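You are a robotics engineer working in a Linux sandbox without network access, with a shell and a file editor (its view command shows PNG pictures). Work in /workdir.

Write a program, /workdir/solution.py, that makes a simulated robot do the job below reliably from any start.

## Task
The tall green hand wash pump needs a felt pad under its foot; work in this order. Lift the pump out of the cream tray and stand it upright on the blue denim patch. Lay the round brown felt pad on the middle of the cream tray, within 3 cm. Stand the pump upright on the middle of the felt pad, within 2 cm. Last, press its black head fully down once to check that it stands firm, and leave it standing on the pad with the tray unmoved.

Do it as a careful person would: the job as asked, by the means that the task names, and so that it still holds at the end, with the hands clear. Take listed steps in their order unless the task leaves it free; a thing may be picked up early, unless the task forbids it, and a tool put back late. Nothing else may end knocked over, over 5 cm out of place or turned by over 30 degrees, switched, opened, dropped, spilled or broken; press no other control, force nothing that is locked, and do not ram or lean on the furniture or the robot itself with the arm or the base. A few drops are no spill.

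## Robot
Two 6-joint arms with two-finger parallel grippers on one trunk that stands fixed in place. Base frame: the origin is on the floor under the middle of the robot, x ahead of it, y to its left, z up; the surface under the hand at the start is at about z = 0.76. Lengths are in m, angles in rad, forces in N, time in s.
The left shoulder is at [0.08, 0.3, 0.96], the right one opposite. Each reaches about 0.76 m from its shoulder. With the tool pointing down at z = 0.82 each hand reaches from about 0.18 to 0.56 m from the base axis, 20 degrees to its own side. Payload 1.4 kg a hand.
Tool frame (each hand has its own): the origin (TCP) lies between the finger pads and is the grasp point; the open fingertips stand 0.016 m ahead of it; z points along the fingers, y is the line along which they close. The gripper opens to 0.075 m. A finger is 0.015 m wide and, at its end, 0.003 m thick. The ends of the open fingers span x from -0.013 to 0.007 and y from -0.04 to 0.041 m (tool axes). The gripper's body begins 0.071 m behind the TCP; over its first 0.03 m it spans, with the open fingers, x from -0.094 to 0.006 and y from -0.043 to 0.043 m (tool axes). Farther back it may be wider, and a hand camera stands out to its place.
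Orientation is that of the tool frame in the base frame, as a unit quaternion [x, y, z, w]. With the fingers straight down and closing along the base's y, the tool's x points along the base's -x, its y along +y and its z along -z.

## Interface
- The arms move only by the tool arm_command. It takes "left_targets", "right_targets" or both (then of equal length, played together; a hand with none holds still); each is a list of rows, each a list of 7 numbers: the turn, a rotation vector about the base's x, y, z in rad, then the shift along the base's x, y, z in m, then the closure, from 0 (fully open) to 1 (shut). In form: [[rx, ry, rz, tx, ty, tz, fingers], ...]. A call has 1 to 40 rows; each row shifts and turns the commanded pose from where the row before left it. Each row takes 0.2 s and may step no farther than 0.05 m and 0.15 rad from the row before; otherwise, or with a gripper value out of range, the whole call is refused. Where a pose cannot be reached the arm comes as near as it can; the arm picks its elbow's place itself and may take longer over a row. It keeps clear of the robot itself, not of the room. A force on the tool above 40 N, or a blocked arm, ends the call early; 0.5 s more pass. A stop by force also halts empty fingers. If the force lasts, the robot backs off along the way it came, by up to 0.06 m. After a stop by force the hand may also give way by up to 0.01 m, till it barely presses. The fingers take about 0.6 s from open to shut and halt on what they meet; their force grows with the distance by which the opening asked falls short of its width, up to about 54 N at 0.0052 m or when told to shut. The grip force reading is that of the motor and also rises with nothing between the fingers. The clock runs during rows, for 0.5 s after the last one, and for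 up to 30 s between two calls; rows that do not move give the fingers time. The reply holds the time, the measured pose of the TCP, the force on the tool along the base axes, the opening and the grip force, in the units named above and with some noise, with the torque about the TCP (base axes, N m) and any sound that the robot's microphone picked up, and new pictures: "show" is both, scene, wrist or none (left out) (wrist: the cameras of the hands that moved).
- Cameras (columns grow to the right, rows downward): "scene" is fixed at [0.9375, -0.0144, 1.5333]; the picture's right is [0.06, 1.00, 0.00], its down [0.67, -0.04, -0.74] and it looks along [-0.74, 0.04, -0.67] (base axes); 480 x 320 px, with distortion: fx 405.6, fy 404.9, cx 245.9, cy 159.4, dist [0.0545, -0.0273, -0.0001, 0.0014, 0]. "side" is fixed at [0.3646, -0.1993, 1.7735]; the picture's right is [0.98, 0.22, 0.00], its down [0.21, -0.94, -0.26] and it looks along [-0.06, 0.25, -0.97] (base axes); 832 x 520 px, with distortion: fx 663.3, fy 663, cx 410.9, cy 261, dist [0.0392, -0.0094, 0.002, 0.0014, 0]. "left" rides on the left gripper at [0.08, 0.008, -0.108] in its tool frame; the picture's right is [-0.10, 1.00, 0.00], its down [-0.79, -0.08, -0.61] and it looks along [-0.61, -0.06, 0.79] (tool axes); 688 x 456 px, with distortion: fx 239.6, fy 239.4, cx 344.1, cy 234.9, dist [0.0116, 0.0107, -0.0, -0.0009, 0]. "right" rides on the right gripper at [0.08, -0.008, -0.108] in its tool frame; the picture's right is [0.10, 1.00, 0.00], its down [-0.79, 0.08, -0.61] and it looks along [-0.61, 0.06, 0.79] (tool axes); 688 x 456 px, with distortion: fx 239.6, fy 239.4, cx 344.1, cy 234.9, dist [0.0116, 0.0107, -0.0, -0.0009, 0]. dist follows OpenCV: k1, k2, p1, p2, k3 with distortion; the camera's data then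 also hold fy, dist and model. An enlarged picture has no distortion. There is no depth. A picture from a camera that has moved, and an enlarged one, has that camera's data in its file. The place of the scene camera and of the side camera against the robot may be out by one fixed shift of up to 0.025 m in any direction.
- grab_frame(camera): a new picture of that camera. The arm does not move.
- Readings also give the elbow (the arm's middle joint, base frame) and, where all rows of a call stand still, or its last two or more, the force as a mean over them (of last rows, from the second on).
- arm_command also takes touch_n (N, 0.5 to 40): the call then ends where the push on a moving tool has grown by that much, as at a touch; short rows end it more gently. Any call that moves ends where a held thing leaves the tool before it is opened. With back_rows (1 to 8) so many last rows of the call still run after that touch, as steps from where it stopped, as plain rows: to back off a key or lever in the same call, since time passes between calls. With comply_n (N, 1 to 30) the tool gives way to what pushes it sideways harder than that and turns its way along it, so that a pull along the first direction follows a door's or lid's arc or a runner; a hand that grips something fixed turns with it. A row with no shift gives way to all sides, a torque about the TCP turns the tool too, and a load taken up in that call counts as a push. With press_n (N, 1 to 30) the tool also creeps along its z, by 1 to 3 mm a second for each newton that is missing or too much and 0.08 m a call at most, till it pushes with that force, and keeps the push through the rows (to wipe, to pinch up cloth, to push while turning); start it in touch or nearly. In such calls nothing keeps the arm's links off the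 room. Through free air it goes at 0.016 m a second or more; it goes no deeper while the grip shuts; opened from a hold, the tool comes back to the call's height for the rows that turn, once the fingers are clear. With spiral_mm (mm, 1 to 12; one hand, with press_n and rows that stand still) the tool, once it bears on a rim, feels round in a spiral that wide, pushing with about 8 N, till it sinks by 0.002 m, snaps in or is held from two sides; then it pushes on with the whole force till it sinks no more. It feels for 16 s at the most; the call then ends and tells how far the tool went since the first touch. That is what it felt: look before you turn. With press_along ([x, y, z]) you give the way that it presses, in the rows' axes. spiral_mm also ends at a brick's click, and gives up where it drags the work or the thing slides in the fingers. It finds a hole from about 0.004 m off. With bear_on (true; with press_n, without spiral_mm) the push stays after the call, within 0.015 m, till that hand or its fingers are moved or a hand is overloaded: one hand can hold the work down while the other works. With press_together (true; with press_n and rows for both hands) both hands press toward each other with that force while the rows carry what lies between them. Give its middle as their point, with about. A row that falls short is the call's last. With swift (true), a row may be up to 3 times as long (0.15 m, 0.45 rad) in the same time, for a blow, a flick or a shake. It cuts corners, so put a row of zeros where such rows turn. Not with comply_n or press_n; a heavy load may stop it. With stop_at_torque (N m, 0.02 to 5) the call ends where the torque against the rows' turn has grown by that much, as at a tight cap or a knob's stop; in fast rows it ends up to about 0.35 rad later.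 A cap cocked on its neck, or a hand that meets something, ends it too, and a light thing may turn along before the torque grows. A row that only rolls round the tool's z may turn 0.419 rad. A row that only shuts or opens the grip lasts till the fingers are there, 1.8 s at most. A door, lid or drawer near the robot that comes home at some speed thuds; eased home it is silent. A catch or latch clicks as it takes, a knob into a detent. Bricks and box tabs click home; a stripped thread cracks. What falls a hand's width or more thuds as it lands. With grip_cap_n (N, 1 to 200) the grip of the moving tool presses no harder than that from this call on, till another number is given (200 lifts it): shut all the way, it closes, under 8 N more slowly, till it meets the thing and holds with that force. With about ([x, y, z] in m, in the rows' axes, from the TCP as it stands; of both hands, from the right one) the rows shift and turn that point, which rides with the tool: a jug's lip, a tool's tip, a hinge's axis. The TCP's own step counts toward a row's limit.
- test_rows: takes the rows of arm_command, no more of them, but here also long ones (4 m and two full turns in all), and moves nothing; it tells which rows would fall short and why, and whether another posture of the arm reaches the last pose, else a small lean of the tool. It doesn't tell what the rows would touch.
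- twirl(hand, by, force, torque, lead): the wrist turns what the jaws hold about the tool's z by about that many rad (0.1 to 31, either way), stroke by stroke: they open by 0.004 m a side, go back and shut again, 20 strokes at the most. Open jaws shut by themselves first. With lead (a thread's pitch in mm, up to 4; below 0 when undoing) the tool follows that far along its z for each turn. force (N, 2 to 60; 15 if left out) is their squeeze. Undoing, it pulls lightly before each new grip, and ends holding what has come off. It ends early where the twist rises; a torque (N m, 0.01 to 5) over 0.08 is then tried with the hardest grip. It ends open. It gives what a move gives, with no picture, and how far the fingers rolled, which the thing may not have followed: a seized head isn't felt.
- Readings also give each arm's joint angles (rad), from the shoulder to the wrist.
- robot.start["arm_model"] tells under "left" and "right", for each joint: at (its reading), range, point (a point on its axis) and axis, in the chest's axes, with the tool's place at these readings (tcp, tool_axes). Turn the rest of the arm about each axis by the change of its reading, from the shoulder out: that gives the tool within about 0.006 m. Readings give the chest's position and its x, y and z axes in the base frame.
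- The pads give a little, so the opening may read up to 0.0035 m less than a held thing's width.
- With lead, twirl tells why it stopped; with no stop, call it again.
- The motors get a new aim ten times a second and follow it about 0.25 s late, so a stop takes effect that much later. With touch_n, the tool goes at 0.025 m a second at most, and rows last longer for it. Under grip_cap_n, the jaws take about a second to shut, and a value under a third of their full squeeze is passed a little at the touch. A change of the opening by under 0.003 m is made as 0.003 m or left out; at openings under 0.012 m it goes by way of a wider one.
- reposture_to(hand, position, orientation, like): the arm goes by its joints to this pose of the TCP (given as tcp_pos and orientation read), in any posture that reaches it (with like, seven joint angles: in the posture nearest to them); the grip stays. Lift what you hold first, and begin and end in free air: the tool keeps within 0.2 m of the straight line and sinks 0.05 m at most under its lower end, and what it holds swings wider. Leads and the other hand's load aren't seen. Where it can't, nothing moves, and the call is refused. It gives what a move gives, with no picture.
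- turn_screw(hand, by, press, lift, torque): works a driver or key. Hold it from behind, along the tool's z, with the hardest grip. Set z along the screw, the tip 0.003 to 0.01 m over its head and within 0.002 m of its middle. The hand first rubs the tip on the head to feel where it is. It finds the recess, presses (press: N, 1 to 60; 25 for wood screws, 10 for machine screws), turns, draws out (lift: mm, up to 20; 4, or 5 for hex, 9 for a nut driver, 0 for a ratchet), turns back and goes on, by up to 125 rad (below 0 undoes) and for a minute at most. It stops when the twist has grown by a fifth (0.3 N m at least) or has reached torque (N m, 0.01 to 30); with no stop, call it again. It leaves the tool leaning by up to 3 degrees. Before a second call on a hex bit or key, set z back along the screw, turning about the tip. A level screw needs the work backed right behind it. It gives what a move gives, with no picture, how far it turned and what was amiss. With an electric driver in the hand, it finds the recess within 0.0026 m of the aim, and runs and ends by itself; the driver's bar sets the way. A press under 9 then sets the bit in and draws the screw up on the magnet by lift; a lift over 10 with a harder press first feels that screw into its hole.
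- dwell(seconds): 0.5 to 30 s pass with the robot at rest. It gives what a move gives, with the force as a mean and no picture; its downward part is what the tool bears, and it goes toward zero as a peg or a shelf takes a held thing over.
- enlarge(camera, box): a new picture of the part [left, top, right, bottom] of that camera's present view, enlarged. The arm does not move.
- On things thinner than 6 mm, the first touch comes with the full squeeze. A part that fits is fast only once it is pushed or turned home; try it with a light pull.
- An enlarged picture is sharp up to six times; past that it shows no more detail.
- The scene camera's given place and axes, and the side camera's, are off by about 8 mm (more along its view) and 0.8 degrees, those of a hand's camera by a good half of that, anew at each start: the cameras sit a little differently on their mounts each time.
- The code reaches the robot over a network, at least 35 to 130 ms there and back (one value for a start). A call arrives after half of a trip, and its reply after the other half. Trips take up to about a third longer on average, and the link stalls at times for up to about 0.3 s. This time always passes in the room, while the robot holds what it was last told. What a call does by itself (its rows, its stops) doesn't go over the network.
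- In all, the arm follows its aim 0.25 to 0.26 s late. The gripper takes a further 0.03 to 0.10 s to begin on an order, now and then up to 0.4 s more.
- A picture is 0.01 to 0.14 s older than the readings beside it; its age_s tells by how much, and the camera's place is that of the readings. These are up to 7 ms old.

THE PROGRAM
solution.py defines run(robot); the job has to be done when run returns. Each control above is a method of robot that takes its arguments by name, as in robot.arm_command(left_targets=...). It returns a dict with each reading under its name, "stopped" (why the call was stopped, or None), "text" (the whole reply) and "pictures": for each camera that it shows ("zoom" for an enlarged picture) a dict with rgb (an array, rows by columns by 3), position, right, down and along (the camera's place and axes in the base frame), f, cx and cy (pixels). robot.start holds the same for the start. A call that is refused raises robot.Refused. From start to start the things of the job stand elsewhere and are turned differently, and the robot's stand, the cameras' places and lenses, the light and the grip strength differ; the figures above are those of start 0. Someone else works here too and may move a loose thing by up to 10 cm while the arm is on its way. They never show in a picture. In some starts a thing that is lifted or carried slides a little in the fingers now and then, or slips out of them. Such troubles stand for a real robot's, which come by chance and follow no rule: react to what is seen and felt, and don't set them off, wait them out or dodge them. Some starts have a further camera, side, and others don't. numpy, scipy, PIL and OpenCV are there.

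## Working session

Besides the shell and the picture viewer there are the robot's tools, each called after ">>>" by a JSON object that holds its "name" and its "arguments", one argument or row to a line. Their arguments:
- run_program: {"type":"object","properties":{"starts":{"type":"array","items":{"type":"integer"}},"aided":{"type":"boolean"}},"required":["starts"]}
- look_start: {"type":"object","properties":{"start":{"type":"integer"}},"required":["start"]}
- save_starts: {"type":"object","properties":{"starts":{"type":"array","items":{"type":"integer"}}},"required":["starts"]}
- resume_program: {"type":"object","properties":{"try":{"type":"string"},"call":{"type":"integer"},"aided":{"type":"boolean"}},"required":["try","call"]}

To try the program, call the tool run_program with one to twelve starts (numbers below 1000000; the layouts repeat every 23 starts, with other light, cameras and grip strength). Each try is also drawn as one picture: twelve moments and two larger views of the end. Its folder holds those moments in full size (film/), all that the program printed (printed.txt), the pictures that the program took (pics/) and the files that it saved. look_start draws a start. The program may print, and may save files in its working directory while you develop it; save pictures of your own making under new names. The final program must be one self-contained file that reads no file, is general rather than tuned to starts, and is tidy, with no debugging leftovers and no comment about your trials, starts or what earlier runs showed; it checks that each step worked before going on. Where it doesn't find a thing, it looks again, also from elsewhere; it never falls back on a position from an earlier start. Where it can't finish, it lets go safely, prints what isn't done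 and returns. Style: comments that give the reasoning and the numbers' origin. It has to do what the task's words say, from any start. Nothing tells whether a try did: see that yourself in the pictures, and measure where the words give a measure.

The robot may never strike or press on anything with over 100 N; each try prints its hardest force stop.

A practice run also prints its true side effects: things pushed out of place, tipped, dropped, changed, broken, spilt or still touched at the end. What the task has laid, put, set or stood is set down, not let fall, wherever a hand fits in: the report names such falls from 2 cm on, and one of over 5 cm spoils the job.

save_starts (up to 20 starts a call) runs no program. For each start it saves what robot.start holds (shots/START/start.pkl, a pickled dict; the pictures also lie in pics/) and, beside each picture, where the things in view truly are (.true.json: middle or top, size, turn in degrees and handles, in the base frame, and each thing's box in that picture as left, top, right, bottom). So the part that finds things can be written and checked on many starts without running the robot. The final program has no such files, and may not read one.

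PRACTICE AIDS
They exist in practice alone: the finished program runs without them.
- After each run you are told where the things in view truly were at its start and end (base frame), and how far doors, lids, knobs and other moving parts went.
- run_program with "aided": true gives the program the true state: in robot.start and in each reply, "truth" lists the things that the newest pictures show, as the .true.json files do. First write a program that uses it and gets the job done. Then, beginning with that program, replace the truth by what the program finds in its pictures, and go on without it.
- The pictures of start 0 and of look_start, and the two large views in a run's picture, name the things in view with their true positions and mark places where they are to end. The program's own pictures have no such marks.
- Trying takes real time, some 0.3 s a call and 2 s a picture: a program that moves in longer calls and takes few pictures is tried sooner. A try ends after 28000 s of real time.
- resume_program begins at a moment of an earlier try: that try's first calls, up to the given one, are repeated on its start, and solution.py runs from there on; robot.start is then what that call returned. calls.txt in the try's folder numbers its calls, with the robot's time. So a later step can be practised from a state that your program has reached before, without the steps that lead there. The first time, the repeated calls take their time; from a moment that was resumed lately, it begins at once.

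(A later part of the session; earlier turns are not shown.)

View /workdir/dev/m_scene.png

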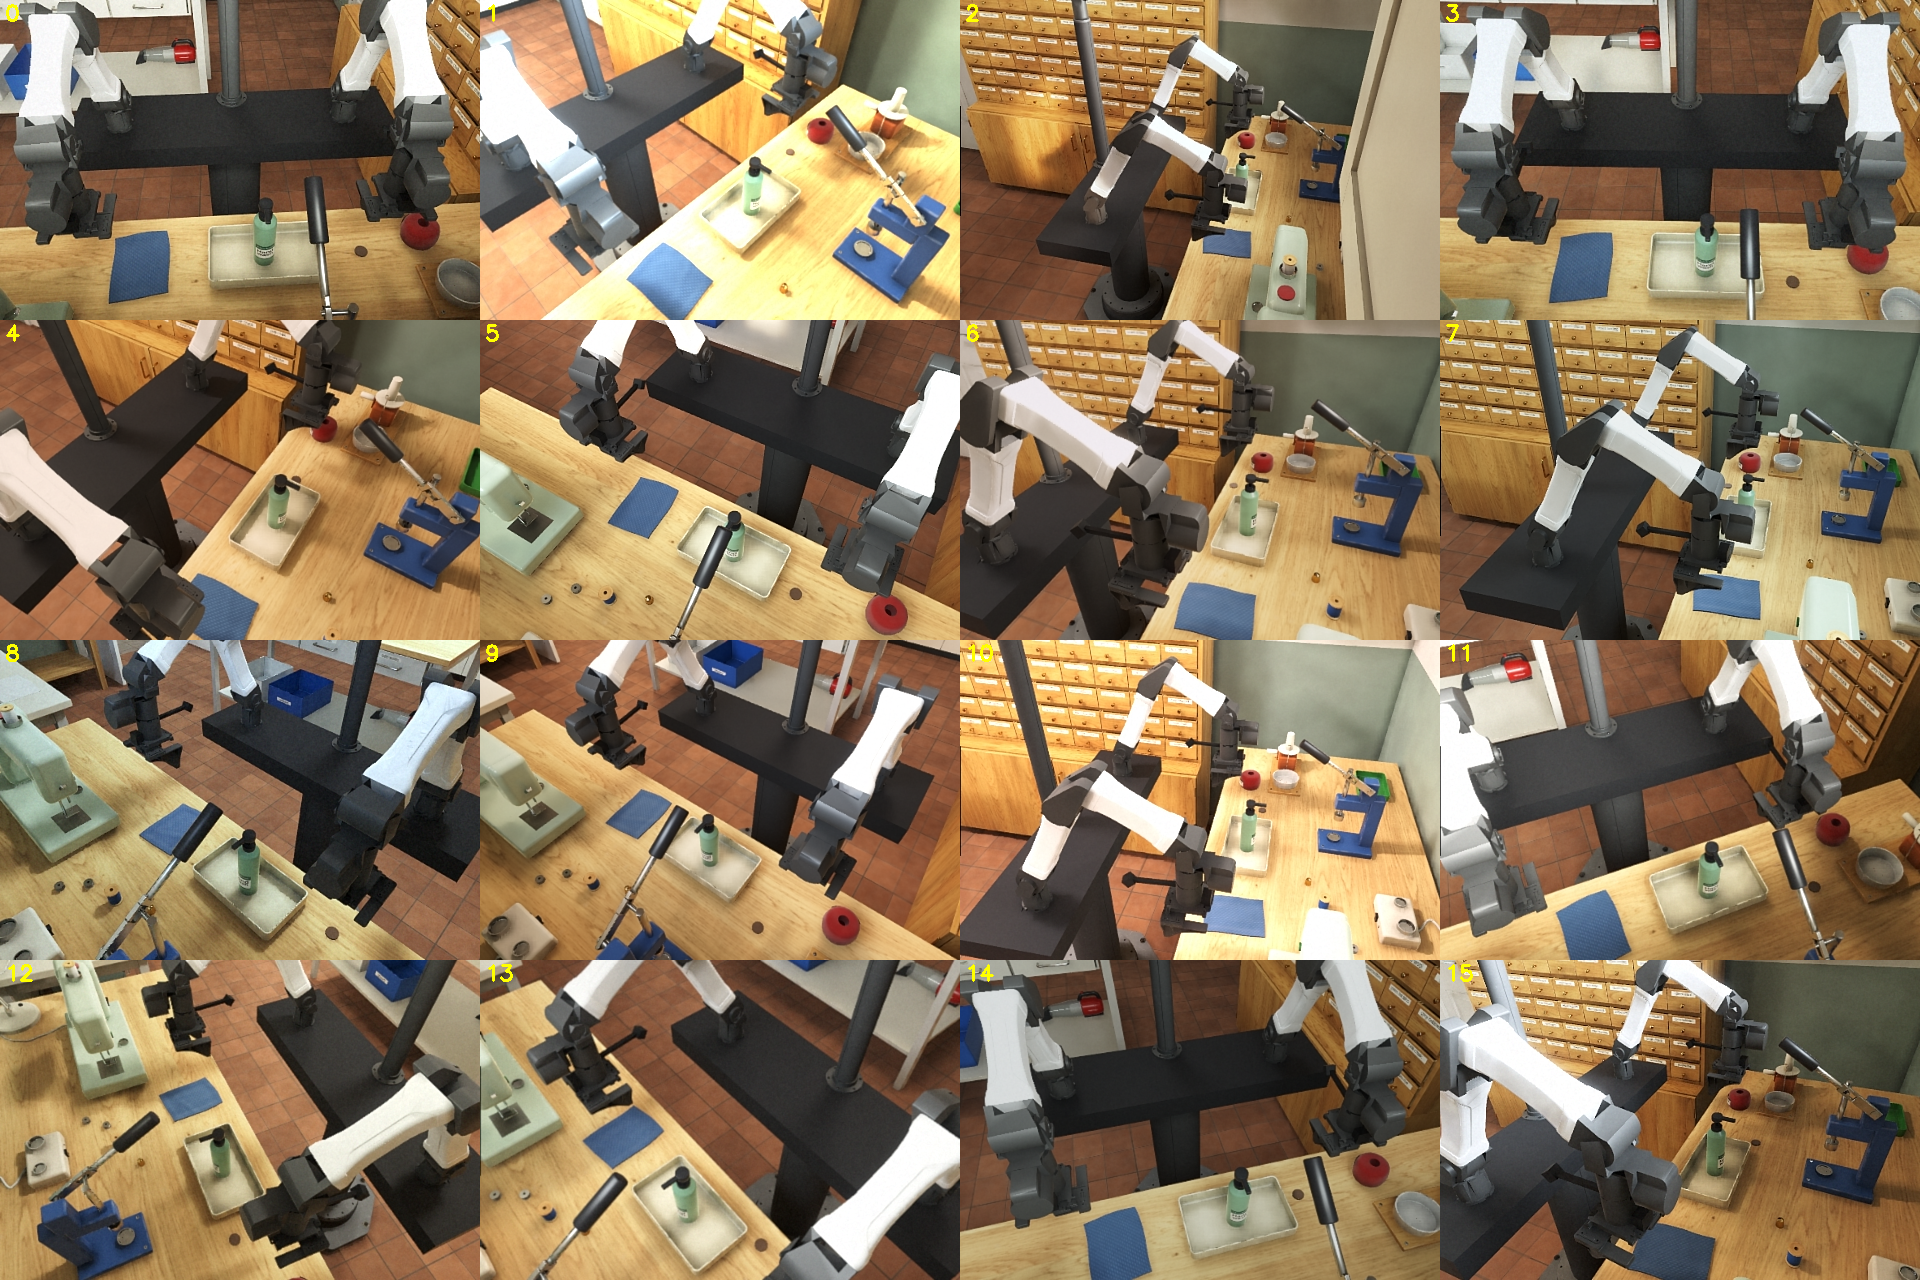

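View /workdir/dev/m_left.png

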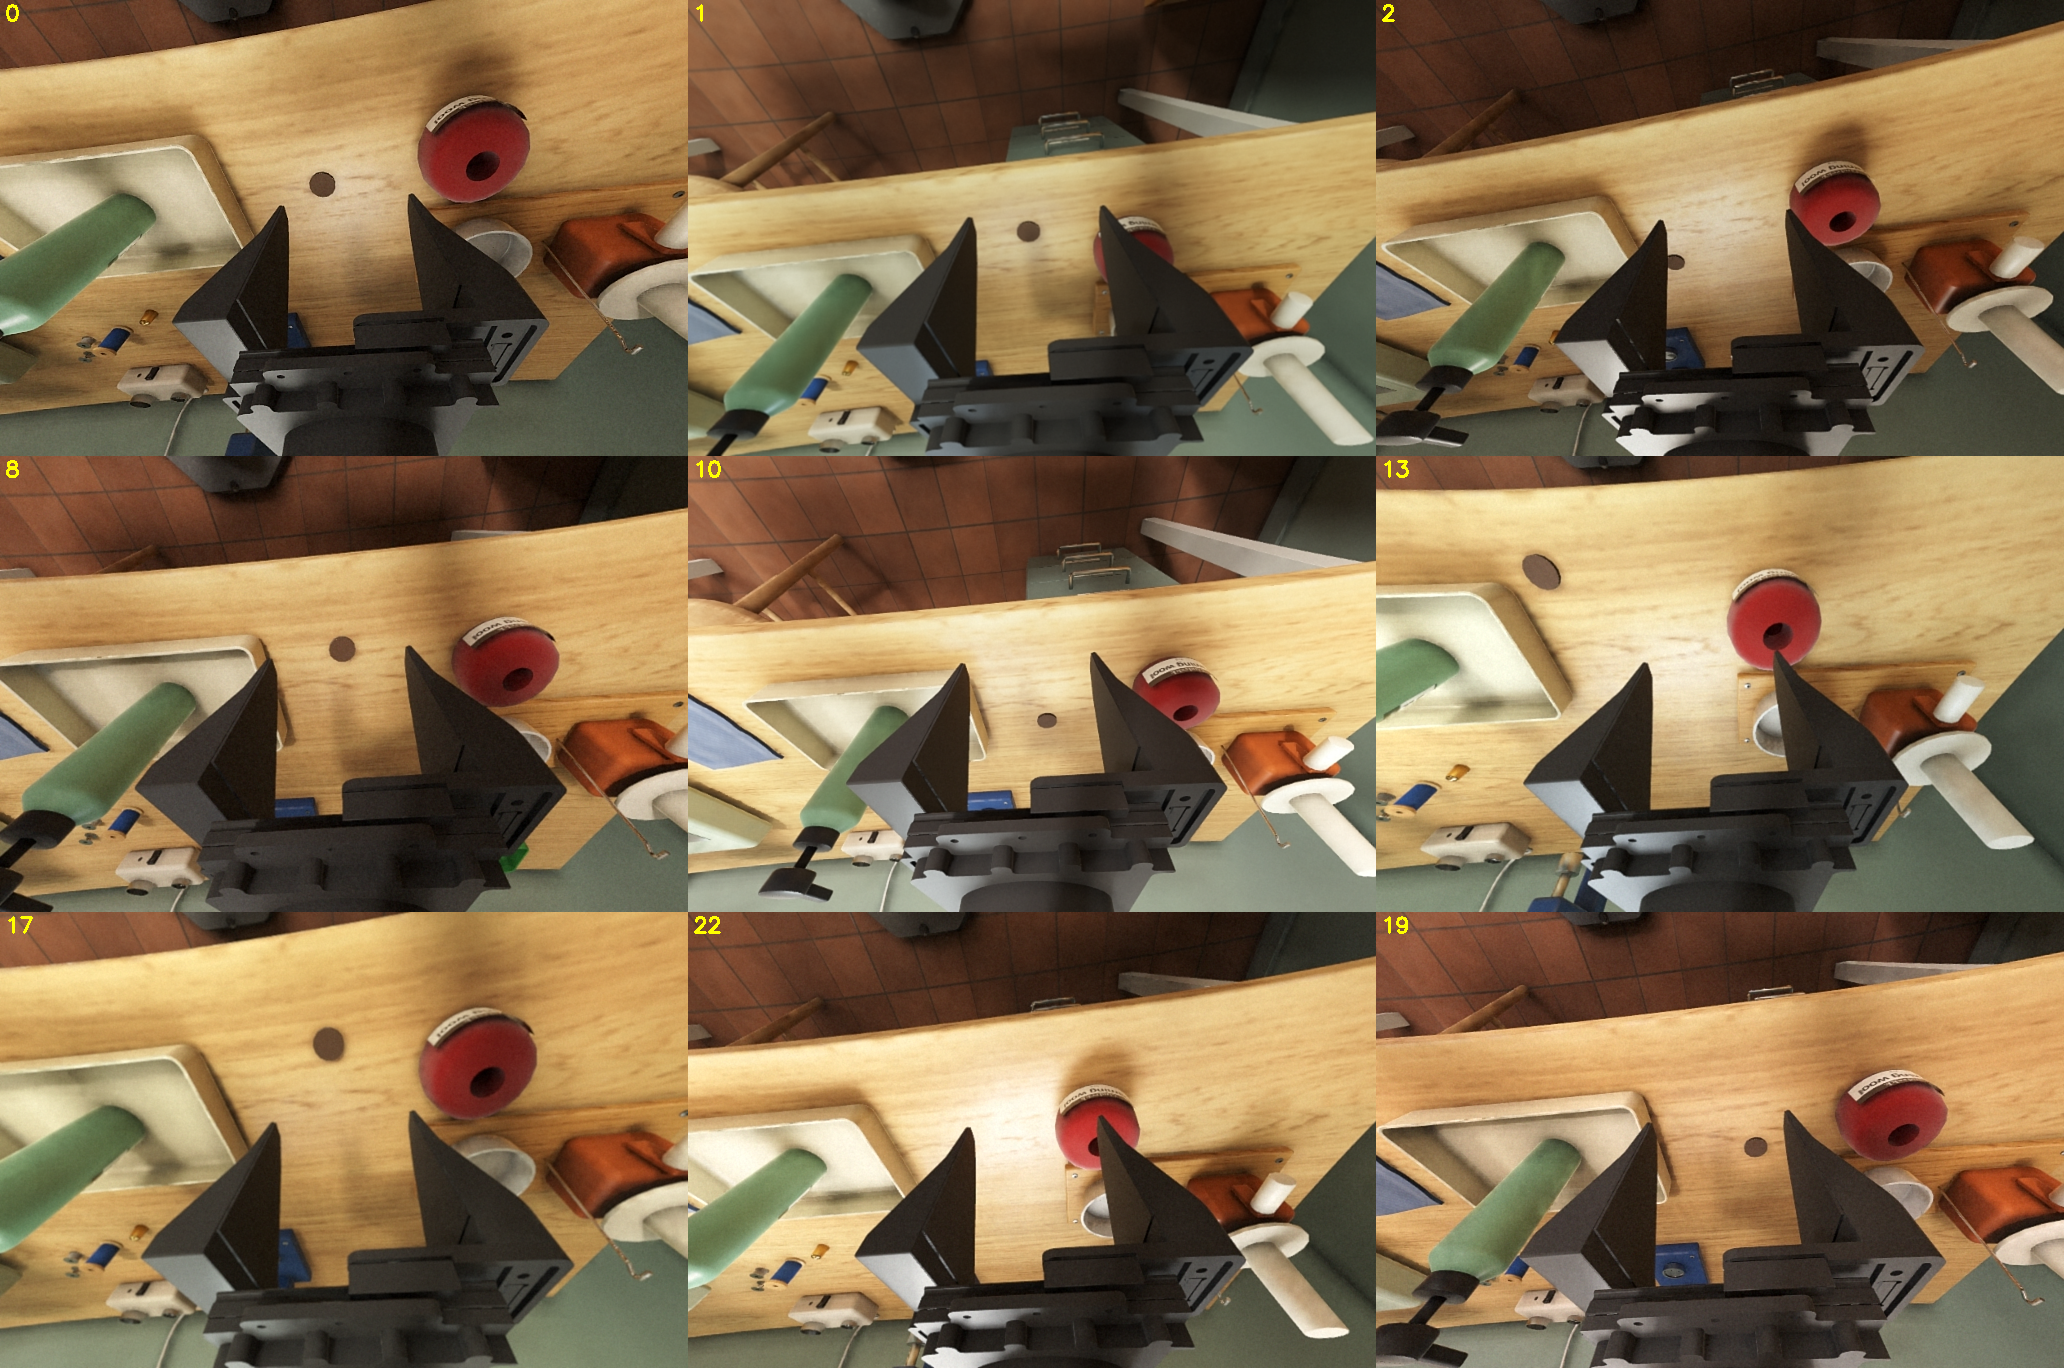

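View /workdir/dev/m_side.png

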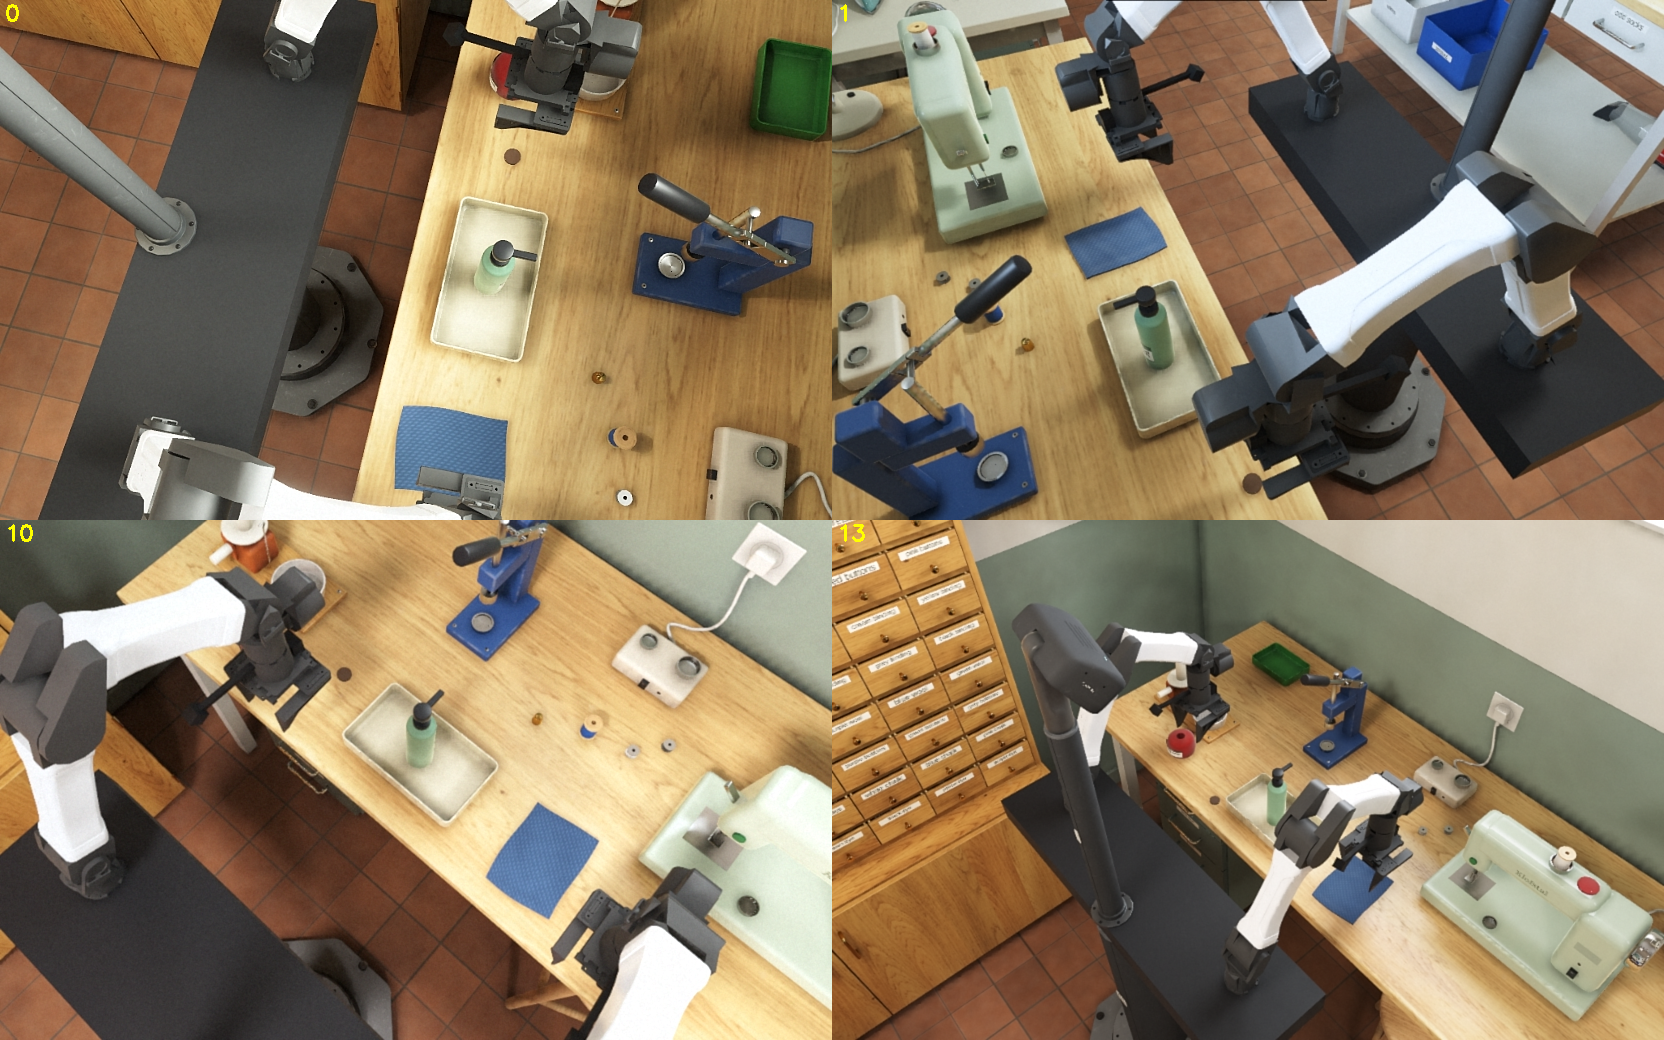

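```bash
cd /workdir; cat shots/0/pics/000_left.true.json; echo; cat > dev/calib0.py <<'E'
import pickle,json,glob,sys,cv2
import numpy as np
from scipy.optimize import least_squares
from scipy.spatial.transform import Rotation as Ro
np.set_printoptions(precision=1,suppress=True,linewidth=200)
def proj(c,R,p,X):
    Y=(X-p)@R
    x=Y[:,:2]/Y[:,2:]
    k1,k2,p1,p2,k3=c['dist'];r2=(x**2).sum(1,keepdims=True)
    xd=x*(1+k1*r2+k2*r2**2)
    xd=xd+np.c_[2*p1*x[:,0]*x[:,1]+p2*(r2[:,0]+2*x[:,0]**2),p1*(r2[:,0]+2*x[:,1]**2)+2*p2*x[:,0]*x[:,1]]
    return xd*[c['f'],c['fy']]+[c['cx'],c['cy']]
def pts(t):
    a=np.linspace(0,2*np.pi,48)
    if t['name'] in('felt pad','white bobbin','blue thread spool','bare steel bobbin'):
        r=t['size'][0]/2
        return np.array([[t['centre'][0]+r*np.cos(b),t['centre'][1]+r*np.sin(b),z] for b in a for z in t['foot_top_z']])
    if t['name']=='denim patch': return np.array(t['corners'])
for n in range(6):
    s=pickle.load(open(f'shots/{n}/start.pkl','rb'))
    for cam in('left','right'):
        c=s['pictures'][cam];R=np.c_[c['right'],c['down'],c['along']];p=c['position']
        for t in json.load(open(f'shots/{n}/pics/000_{cam}.true.json'))['things']:
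            P=pts(t)
            if P is None or 'box' not in t: continue
            u=proj(c,R,p,P)
            print(n,cam,t['name'],np.r_[u.min(0),u.max(0)],t['box'])
E
python3 dev/calib0.py
```

```text
{"time_s": 0.0, "things": [{"name": "hand wash pump", "centre": [0.435, 0.05, 0.84], "size": [0.047, 0.047, 0.152], "yaw": 90.0, "tilt": 0, "foot_top_z": [0.764, 0.916], "box": [-40, 191, 156, 357]}, {"name": "denim patch", "centre": [0.432, -0.218, 0.763], "corners": [[0.348, -0.168, 0.763], [0.362, -0.285, 0.763], [0.519, -0.27, 0.763], [0.505, -0.153, 0.765]], "top_z": 0.765, "own_corners": [[0.519, -0.27, 0.763], [0.505, -0.153, 0.765], [0.348, -0.168, 0.763], [0.362, -0.285, 0.763]], "lies_open": 1.0, "box": [-36, 233, 5, 281]}, {"name": "felt pad", "centre": [0.432, 0.267, 0.762], "size": [0.028, 0.028, 0.004], "yaw": -151.0, "tilt": 0, "foot_top_z": [0.76, 0.764], "box": [309, 171, 335, 197]}, {"name": "guest tray", "centre": [0.435, 0.05, 0.777], "size": [0.24, 0.14, 0.035], "yaw": 90.0, "tilt": 0, "foot_top_z": [0.76, 0.795], "box": [-39, 127, 254, 281]}, {"name": "hand wash pump head", "centre": [0.442, 0.05, 0.939], "handles": [[0.435, 0.05, 0.946]], "moves": "slides", "axis": [0.0, 0.0, -1.0], "now": -0.0, "shut_open": [0.0, 0.013], "box": [-47, 401, -11, 430]}, {"name": "red wool cake", "centre": [0.406, 0.4, 0.79], "size": [0.078, 0.078, 0.06], "yaw": -90.0, "tilt": 0, "foot_top_z": [0.76, 0.82], "box": [417, 94, 531, 202]}, {"name": "sewing machine sew key", "centre": [0.586, -0.398, 0.925], "handles": [[0.584, -0.398, 0.925]], "moves": "slides", "axis": [1.0, 0.0, 0.0], "now": -0.0, "shut_open": [0.0, 0.002]}, {"name": "sewing machine foot lifter", "centre": [0.626, -0.353, 0.943], "handles": [[0.626, -0.347, 0.948]], "moves": "turns", "axis": [1.0, 0.0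, 0.0], "pivot": [0.626, -0.368, 0.93], "now": 40.0, "shut_open": [0.0, 40.0]}, {"name": "wool winder crank", "centre": [0.479, 0.56, 0.829], "handles": [[0.47, 0.56, 0.832]], "moves": "turns", "axis": [1.0, 0.0, 0.0], "pivot": [0.496, 0.56, 0.808], "now": 0.0, "shut_open": [0.0, 180.0], "box": [620, 194, 721, 255]}, {"name": "wool winder spindle", "centre": [0.536, 0.56, 0.873], "moves": "turns", "axis": [0.0, 0.0, 1.0], "pivot": [0.536, 0.56, 0.84], "now": 0.0, "shut_open": [0.0, 90.0], "box": [595, 257, 726, 368]}, {"name": "white bobbin", "centre": [0.686, -0.22, 0.766], "size": [0.021, 0.021, 0.012], "yaw": 90.0, "tilt": 0, "foot_top_z": [0.76, 0.772], "box": [76, 336, 97, 349]}, {"name": "blue thread spool", "centre": [0.666, -0.14, 0.781], "size": [0.032, 0.032, 0.042], "yaw": 90.0, "tilt": 0, "foot_top_z": [0.76, 0.802], "box": [91, 324, 134, 359]}, {"name": "sewing machine", "centre": [0.626, -0.53, 0.899], "size": [0.4, 0.19, 0.279], "yaw": -90.0, "tilt": 0, "foot_top_z": [0.76, 1.039], "box": [-42, 338, 40, 389]}, {"name": "button press ram", "centre": [0.701, 0.129, 0.937], "moves": "slides", "axis": [0.0, 0.0, -1.0], "now": 0.0, "shut_open": [0.0, 0.076]}, {"name": "brass thimble", "centre": [0.626, -0.06, 0.771], "size": [0.019, 0.019, 0.022], "yaw": 90.0, "tilt": 0, "foot_top_z": [0.76, 0.781], "box": [139, 309, 158, 326]}, {"name": "bare steel bobbin", "centre": [0.736, -0.26, 0.766], "size": [0.021, 0.021, 0.012], "yaw": 90.0, "tilt": 0, "foot_top_z": [0.76, 0.772], "box": [78, 351, 96, 363]}]}
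0 left denim patch [-429.6  136.2    5.6  284.2] [-36, 233, 5, 281]
0 left felt pad [305.8 176.2 332.6 201.9] [309, 171, 335, 197]
0 left white bobbin [ 60.  337.4  82.3 350.1] [76, 336, 97, 349]
0 left blue thread spool [ 76.1 325.8 122.1 360.7] [91, 324, 134, 359]
0 left bare steel bobbin [ 61.5 352.7  82.2 364.5] [78, 351, 96, 363]
0 right denim patch [358.8 111.5 502.8 251.1] [358, 119, 506, 257]
0 right white bobbin [368.4 320.3 381.5 333.5] [363, 324, 375, 338]
1 left denim patch [-186.9  229.2   65.4  320.4] [-39, 276, 56, 350]
1 left felt pad [329.1 211.3 353.1 232.7] [329, 220, 352, 242]
1 left blue thread spool [114.9 350.7 151.  381.7] [105, 374, 144, 409]
1 right denim patch [351.6 211.2 460.4 300. ] [347, 215, 463, 312]
2 left denim patch [-244.   197.4   47.2  307.3] [-37, 243, 76, 323]
2 left felt pad [279.9 255.9 301.1 272.9] [292, 254, 309, 270]
2 left white bobbin [ 84.1 353.1 103.5 365. ] [120, 355, 132, 364]
2 left blue thread spool [101.2 342.8 141.  375.7] [133, 343, 166, 374]
2 right denim patch [355.8 166.2 481.1 276.7] [354, 169, 477, 283]
2 right white bobbin [365.4 335.3 377.4 347.6] [363, 342, 374, 347]
3 left denim patch [-427.4  133.     6.7  281.8] [-35, 251, -19, 269]
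3 left felt pad [286.3 202.1 311.5 224.6] [285, 205, 311, 228]
3 left white bobbin [ 60.7 335.6  82.9 348.3] [60, 349, 82, 362]
3 left blue thread spool [ 76.8 324.1 122.7 358.9] [74, 336, 122, 373]
3 left bare steel bobbin [ 62.1 350.9  82.7 362.7] [61, 364, 80, 377]
3 right denim patch [360.8 111.4 507.9 251.1] [365, 102, 511, 250]
3 right white bobbin [369.7 320.7 382.8 334.1] [375, 319, 388, 332]
3 right bare steel bobbin [343.7 335.  355.3 347.4] [349, 333, 361, 346]
4 left denim patch [-271.7  194.6   41.5  306.3] [-36, 231, 57, 303]
4 left felt pad [256.1 211.4 281.4 233. ] [258, 207, 277, 225]
4 left white bobbin [ 81.8 351.3 101.5 363.1] [95, 343, 113, 356]
4 left blue thread spool [ 98.9 341.1 139.1 374.1] [112, 334, 149, 366]
4 right denim patch [353.3 166.1 477.2 276.4] [352, 157, 467, 276]
4 right white bobbin [363.2 335.2 375.2 347.5] [369, 331, 381, 343]
5 left denim patch [-296.5  187.6   34.8  302.2] [-36, 255, 21, 304]
5 left felt pad [274.8 229.8 298.2 249.2] [281, 237, 292, 256]
5 left white bobbin [ 77.2 347.7  97.2 359.5] [56, 357, 78, 370]
5 left blue thread spool [ 94.3 337.7 135.1 370.5] [75, 346, 120, 382]
5 right denim patch [355.2 169.  478.6 278.3] [352, 166, 477, 277]
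5 right white bobbin [364.9 337.  377.  349.3] [361, 332, 373, 343]
```

```bash
cd /workdir; cat > dev/base.py <<'E'
import pickle, numpy as np
from scipy.spatial.transform import Rotation as Ro
np.set_printoptions(precision=4,suppress=True,linewidth=200)
AX={'left':np.array([0.06,0.3]),'right':np.array([0.06,-0.3])}
def ori(az,tilt):
    return Ro.from_euler('z',az)*Ro.from_euler('y',-tilt)*Ro.from_quat([0,1,0,0])
def azim(h,p): d=np.asarray(p[:2])-AX[h]; return np.arctan2(d[1],d[0])
class B:
    def __init__(s,robot):
        s.r=robot; s.log=[('start',{},robot.start)]; s.last=robot.start; s.g={'left':0.,'right':0.}
    def call(s,name,**k):
        r=getattr(s.r,name)(**k); s.log.append((name,k,r))
        if 'left_tcp_pos' in r: s.last=r
        return r
    def pose(s,h): return np.array(s.last[h+'_tcp_pos']),Ro.from_quat(s.last[h+'_orientation'])
    def rel(s,h,d,w=(0,0,0),g=None,step=0.03,hold=1,**k):
        if g is not None: s.g[h]=g
        d=np.array(d,float);w=np.array(w,float)
        n=int(max(1,np.ceil(np.linalg.norm(d)/step),np.ceil(np.linalg.norm(w)/0.12)))
        rows=[[*map(float,w/n),*map(float,d/n),s.g[h]]]*n+[[0,0,0,0,0,0,s.g[h]]]*hold
        r=s.call('arm_command',**{h+'_targets':rows},**k)
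        print(len(s.log)-1,h,'d',d,'->',np.array(r[h+'_tcp_pos']),'F',r[h+'_contact_force'],'T',r[h+'_torque'],'w',r[h+'_width'],r[h+'_grip_force'],'t',r['time'],r['stopped'])
        return r
    def go(s,h,p,R,**k):
        p0,R0=s.pose(h)
        r=s.rel(h,np.array(p)-p0,(R*R0.inv()).as_rotvec(),**k)
        p1,R1=s.pose(h); print('    err',(p1-p)*1000,np.degrees((R1*R.inv()).as_rotvec()))
        return r
    def save(s): pickle.dump(s.log,open('log.pkl','wb'))
E
cat > dev/ex1.py <<'E'
def run(robot):
    b=B(robot)
    try:
        th={t['name']:t for t in robot.start['truth']} if isinstance(robot.start['truth'],list) else None
        print(type(robot.start['truth']), list(th))
        P=np.array(th['hand wash pump']['centre']); pad=np.array(th['felt pad']['centre'])
        r=b.call('enlarge',camera='scene',box=[230,190,300,280]); print(r['text']); print({k:v for k,v in r['pictures']['zoom'].items() if k!='rgb'},r['pictures']['zoom']['rgb'].shape)
        r=b.call('enlarge',camera='right',box=[250,170,450,300]); print({k:v for k,v in r['pictures']['zoom'].items() if k!='rgb'},r['pictures']['zoom']['rgb'].shape)
        for h in('right','left'):
            az=azim(h,P); u=np.array([np.cos(az),np.sin(az),0])
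            b.rel(h,[0,0,0.08])
            r=b.go(h,P-0.13*u+[0,0,0.15],ori(az,np.radians(15)),show='wrist'); print(r['text'])
            b.go(h,P-0.13*u+[0,0,0.12],ori(az,np.radians(30)),show='wrist')
            b.go(h,P-0.12*u+[0,0,0.07],ori(az,np.radians(45)),show='wrist')
            b.go(h,P-0.07*u+[0,0,0.04],ori(az,np.radians(45)),show='both')
            for d in ([0,0,.002],[0,0,.002],[0,0,.002],[0,0,-.002],[0,0,-.002],[0,0,-.002],[0,0,-.002]):
                b.rel(h,d)
            v=np.cross([0,0,1],u)
            for k in (1,1,1,-1,-1,-1,-1): b.rel(h,v*k*0.002)
            for k in (-1,-1,-1,1,1,1,1): b.rel(h,u*k*0.002)
            b.call('grab_frame',camera=h)
            b.go(h,P-0.15*u+[0,0,0.08],ori(az,np.radians(30)),show='wrist')
        h='left'
        b.go(h,[0.42,0.27,0.9],ori(0,0),show='wrist')
        b.go(h,[0.47,0.27,0.83],ori(0,0),g=0.4,show='wrist')
        b.go(h,[0.47,0.27,0.80],ori(0,0),g=1,hold=3,show='wrist')
        r=b.rel(h,[0,0,-0.04],step=0.004,touch_n=4,show='both'); print(r['text'])
        for i in range(6): b.rel(h,[0,0,-0.002],hold=2)
        b.call('grab_frame',camera=h)
        for i in range(10): b.rel(h,[0,0,0.002],hold=2)
        b.rel(h,[0,0,0.08],g=0,show='wrist')
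    finally: b.save()
E
cat dev/base.py dev/ex1.py > solution.py
```

```text
(no output)
```

>>> {"name": "run_program", "arguments": {
  "starts": [0],
  "aided": true
}}

```text
start 0: the program ran to its end; ended at 85 s after 80 calls; force stops 0; side effects: none; picture: runs/003_start0/film.png
truly, at the start (base frame, m): hand wash pump middle [0.435, 0.05, 0.84], turned 90.0 degrees; denim patch middle [0.432, -0.218, 0.763], its own corners [[0.519, -0.27, 0.763], [0.505, -0.153, 0.765], [0.348, -0.168, 0.763], [0.362, -0.285, 0.763]], 100% lying open; felt pad middle [0.432, 0.267, 0.762], turned -151.0 degrees; guest tray middle [0.435, 0.05, 0.777], turned 90.0 degrees; hand wash pump head middle [0.442, 0.05, 0.939], slid to -0.0 (shut 0.0, open 0.013); red wool cake middle [0.406, 0.4, 0.79], turned -90.0 degrees; sewing machine sew key middle [0.586, -0.398, 0.925], slid to -0.0 (shut 0.0, open 0.002); sewing machine foot lifter middle [0.626, -0.353, 0.943], turned to 40.0 degrees (shut 0.0, open 40.0); wool winder crank middle [0.479, 0.56, 0.829], turned to 0.0 degrees (shut 0.0, open 180.0); wool winder spindle middle [0.536, 0.56, 0.873], turned to 0.0 degrees (shut 0.0, open 90.0); white bobbin middle [0.686, -0.22, 0.766], turned 90.0 degrees; blue thread spool middle [0.666, -0.14, 0.781], turned 90.0 degrees; sewing machine middle [0.626, -0.53, 0.899], turned -90.0 degrees; button press ram middle [0.701, 0.129, 0.937], slid to 0.0 (shut 0.0, open 0.076); brass thimble middle [0.626, -0.06, 0.771], turned 90.0 degrees; bare steel bobbin middle [0.736, -0.26, 0.766], turned 90.0 degrees
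truly, at the end (base frame, m): hand wash pump middle [0.435, 0.05, 0.84], turned 90.0 degrees; denim patch middle [0.432, -0.218, 0.763], its own corners [[0.519, -0.27, 0.763], [0.505, -0.153, 0.765], [0.348, -0.168, 0.763], [0.362, -0.285, 0.763]], 100% lying open; felt pad middle [0.432, 0.267, 0.762], turned -151.0 degrees; guest tray middle [0.435, 0.05, 0.777], turned 90.0 degrees; hand wash pump head middle [0.442, 0.05, 0.939], slid to -0.0 (shut 0.0, open 0.013); red wool cake middle [0.406, 0.4, 0.79], turned -90.0 degrees; button press ram middle [0.701, 0.129, 0.937], slid to 0.0 (shut 0.0, open 0.076); wool winder spindle middle [0.536, 0.56, 0.873], turned to 0.0 degrees (shut 0.0, open 90.0); button press lever middle [0.629, 0.098, 1.082], turned to 0.0 degrees (shut 0.0, open 66.0); brass thimble middle [0.626, -0.06, 0.771], turned 90.0 degrees; blue thread spool middle [0.666, -0.14, 0.781], turned 90.0 degrees; white bobbin middle [0.686, -0.22, 0.766], turned 90.0 degrees; sewing machine foot lifter middle [0.626, -0.353, 0.943], turned to 40.0 degrees (shut 0.0, open 40.0)
truly, parts that move: hand wash pump head slides from 0 (shut) to 13 (open) mm: -0 at the start, -0 to -0 on the way, -0 at the end; sewing machine sew key slides from 0 (shut) to 2 (open) mm: -0 at the start, -0 to -0 on the way, -0 at the end; sewing machine foot lifter turns from 0 (shut) to 40 (open) degrees: 40 at the start, 40 to 40 on the way, 40 at the end; wool winder crank turns from 0 (shut) to 180 (open) degrees: 0 at the start, 0 to 0 on the way, 0 at the end; wool winder spindle turns from 0 (shut) to 90 (open) degrees: 0 at the start, 0 to 0 on the way, 0 at the end; button press ram slides from 0 (shut) to 76 (open) mm: 0 at the start, 0 to 0 on the way, 0 at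 the end; button press lever turns from 0 (shut) to 66 (open) degrees: 0 at the start, 0 to 0 on the way, 0 at the end; bobbin winder switch turns from -7 (shut) to 7 (open) degrees: -7 at the start, -7 to -7 on the way, -7 at the end
.0
right_joint angles: [0.745, 0.091, 0.0, 2.03, 0.506, 1.562, -0.009]
right_elbow: [0.0919, -0.2698, 1.223]
left joints allow a turn about the tool's z of: [2.094, -1.92]
chest position: [-0.0, 0.0001, 0.96]
chest axes: [[1.0, 0.0, 0.0], [0.0, 1.0, 0.0], [0.0, 0.0, 1.0]]
stopped in row 4 (left hand): the force on the tool changed by as much as was asked; the commanded pose now lies on the row's line, as far along as the tool got
63 left d [ 0.     0.    -0.002] -> [0.4721 0.2705 0.7945] F [-1.1, -0.8, -0.3] T [0.0, -0.04, 0.03] w 0.0 39.4 t 66.0 None
64 left d [ 0.     0.    -0.002] -> [0.4724 0.2705 0.7943] F [1.1, 0.3, 0.7] T [0.01, 0.08, 0.01] w 0.0 38.8 t 67.1 None
65 left d [ 0.     0.    -0.002] -> [0.4732 0.2704 0.794 ] F [1.0, -0.4, 0.7] T [0.02, 0.04, 0.02] w 0.0 39.0 t 68.3 None
66 left d [ 0.     0.    -0.002] -> [0.4742 0.2706 0.7933] F [1.5, -0.9, 0.5] T [-0.01, 0.04, -0.02] w 0.0 39.0 t 69.4 None
67 left d [ 0.     0.    -0.002] -> [0.4748 0.2705 0.793 ] F [0.3, -0.8, 1.8] T [0.02, -0.01, 0.02] w 0.0 39.1 t 70.6 None
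68 left d [ 0.     0.    -0.002] -> [0.475  0.2702 0.7907] F [-0.6, -0.5, 1.6] T [0.05, 0.01, 0.03] w 0.0 38.8 t 71.7 None
70 left d [0.    0.    0.002] -> [0.4739 0.2703 0.7902] F [0.8, -0.3, 0.8] T [-0.01, 0.0, 0.0] w 0.0 38.7 t 72.9 None
71 left d [0.    0.    0.002] -> [0.4737 0.2705 0.7903] F [0.3, -0.3, 0.5] T [0.01, 0.0, 0.0] w 0.0 39.6 t 74.1 None
72 left d [0.    0.    0.002] -> [0.4731 0.2706 0.7904] F [-2.5, -0.9, 0.6] T [0.02, -0.03, 0.03] w 0.0 38.7 t 75.2 None
73 left d [0.    0.    0.002] -> [0.472  0.2704 0.7909] F [-1.3, 0.2, -0.2] T [0.02, -0.03, 0.02] w 0.0 39.2 t 76.4 None
74 left d [0.    0.    0.002] -> [0.4707 0.2707 0.7915] F [-2.4, -0.4, -1.2] T [-0.01, -0.06, 0.01] w 0.0 39.1 t 77.5 None
75 left d [0.    0.    0.002] -> [0.4702 0.2708 0.7918] F [-1.8, -0.5, -1.0] T [-0.03, -0.07, 0.03] w 0.0 39.0 t 78.7 None
76 left d [0.    0.    0.002] -> [0.4703 0.2709 0.7937] F [-1.2, -0.8, -0.6] T [-0.01, -0.04, 0.01] w 0.0 38.9 t 79.8 None
77 left d [0.    0.    0.002] -> [0.4699 0.271  0.794 ] F [1.7, -0.9, -0.8] T [0.0, -0.02, 0.01] w 0.0 39.0 t 81.0 None
78 left d [0.    0.    0.002] -> [0.4686 0.2709 0.7946] F [0.5, -0.6, -1.5] T [-0.02, -0.01, 0.02] w 0.0 39.1 t 82.1 None
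79 left d [0.    0.    0.002] -> [0.4682 0.2709 0.7961] F [-1.6, -0.7, -1.6] T [-0.02, -0.06, 0.03] w 0.0 38.7 t 83.3 None
80 left d [0.   0.   0.08] -> [0.4708 0.2712 0.8769] F [7.2, -1.1, -1.7] T [0.01, 0.05, 0.01] w 0.075 0.1 t 84.7 None
```

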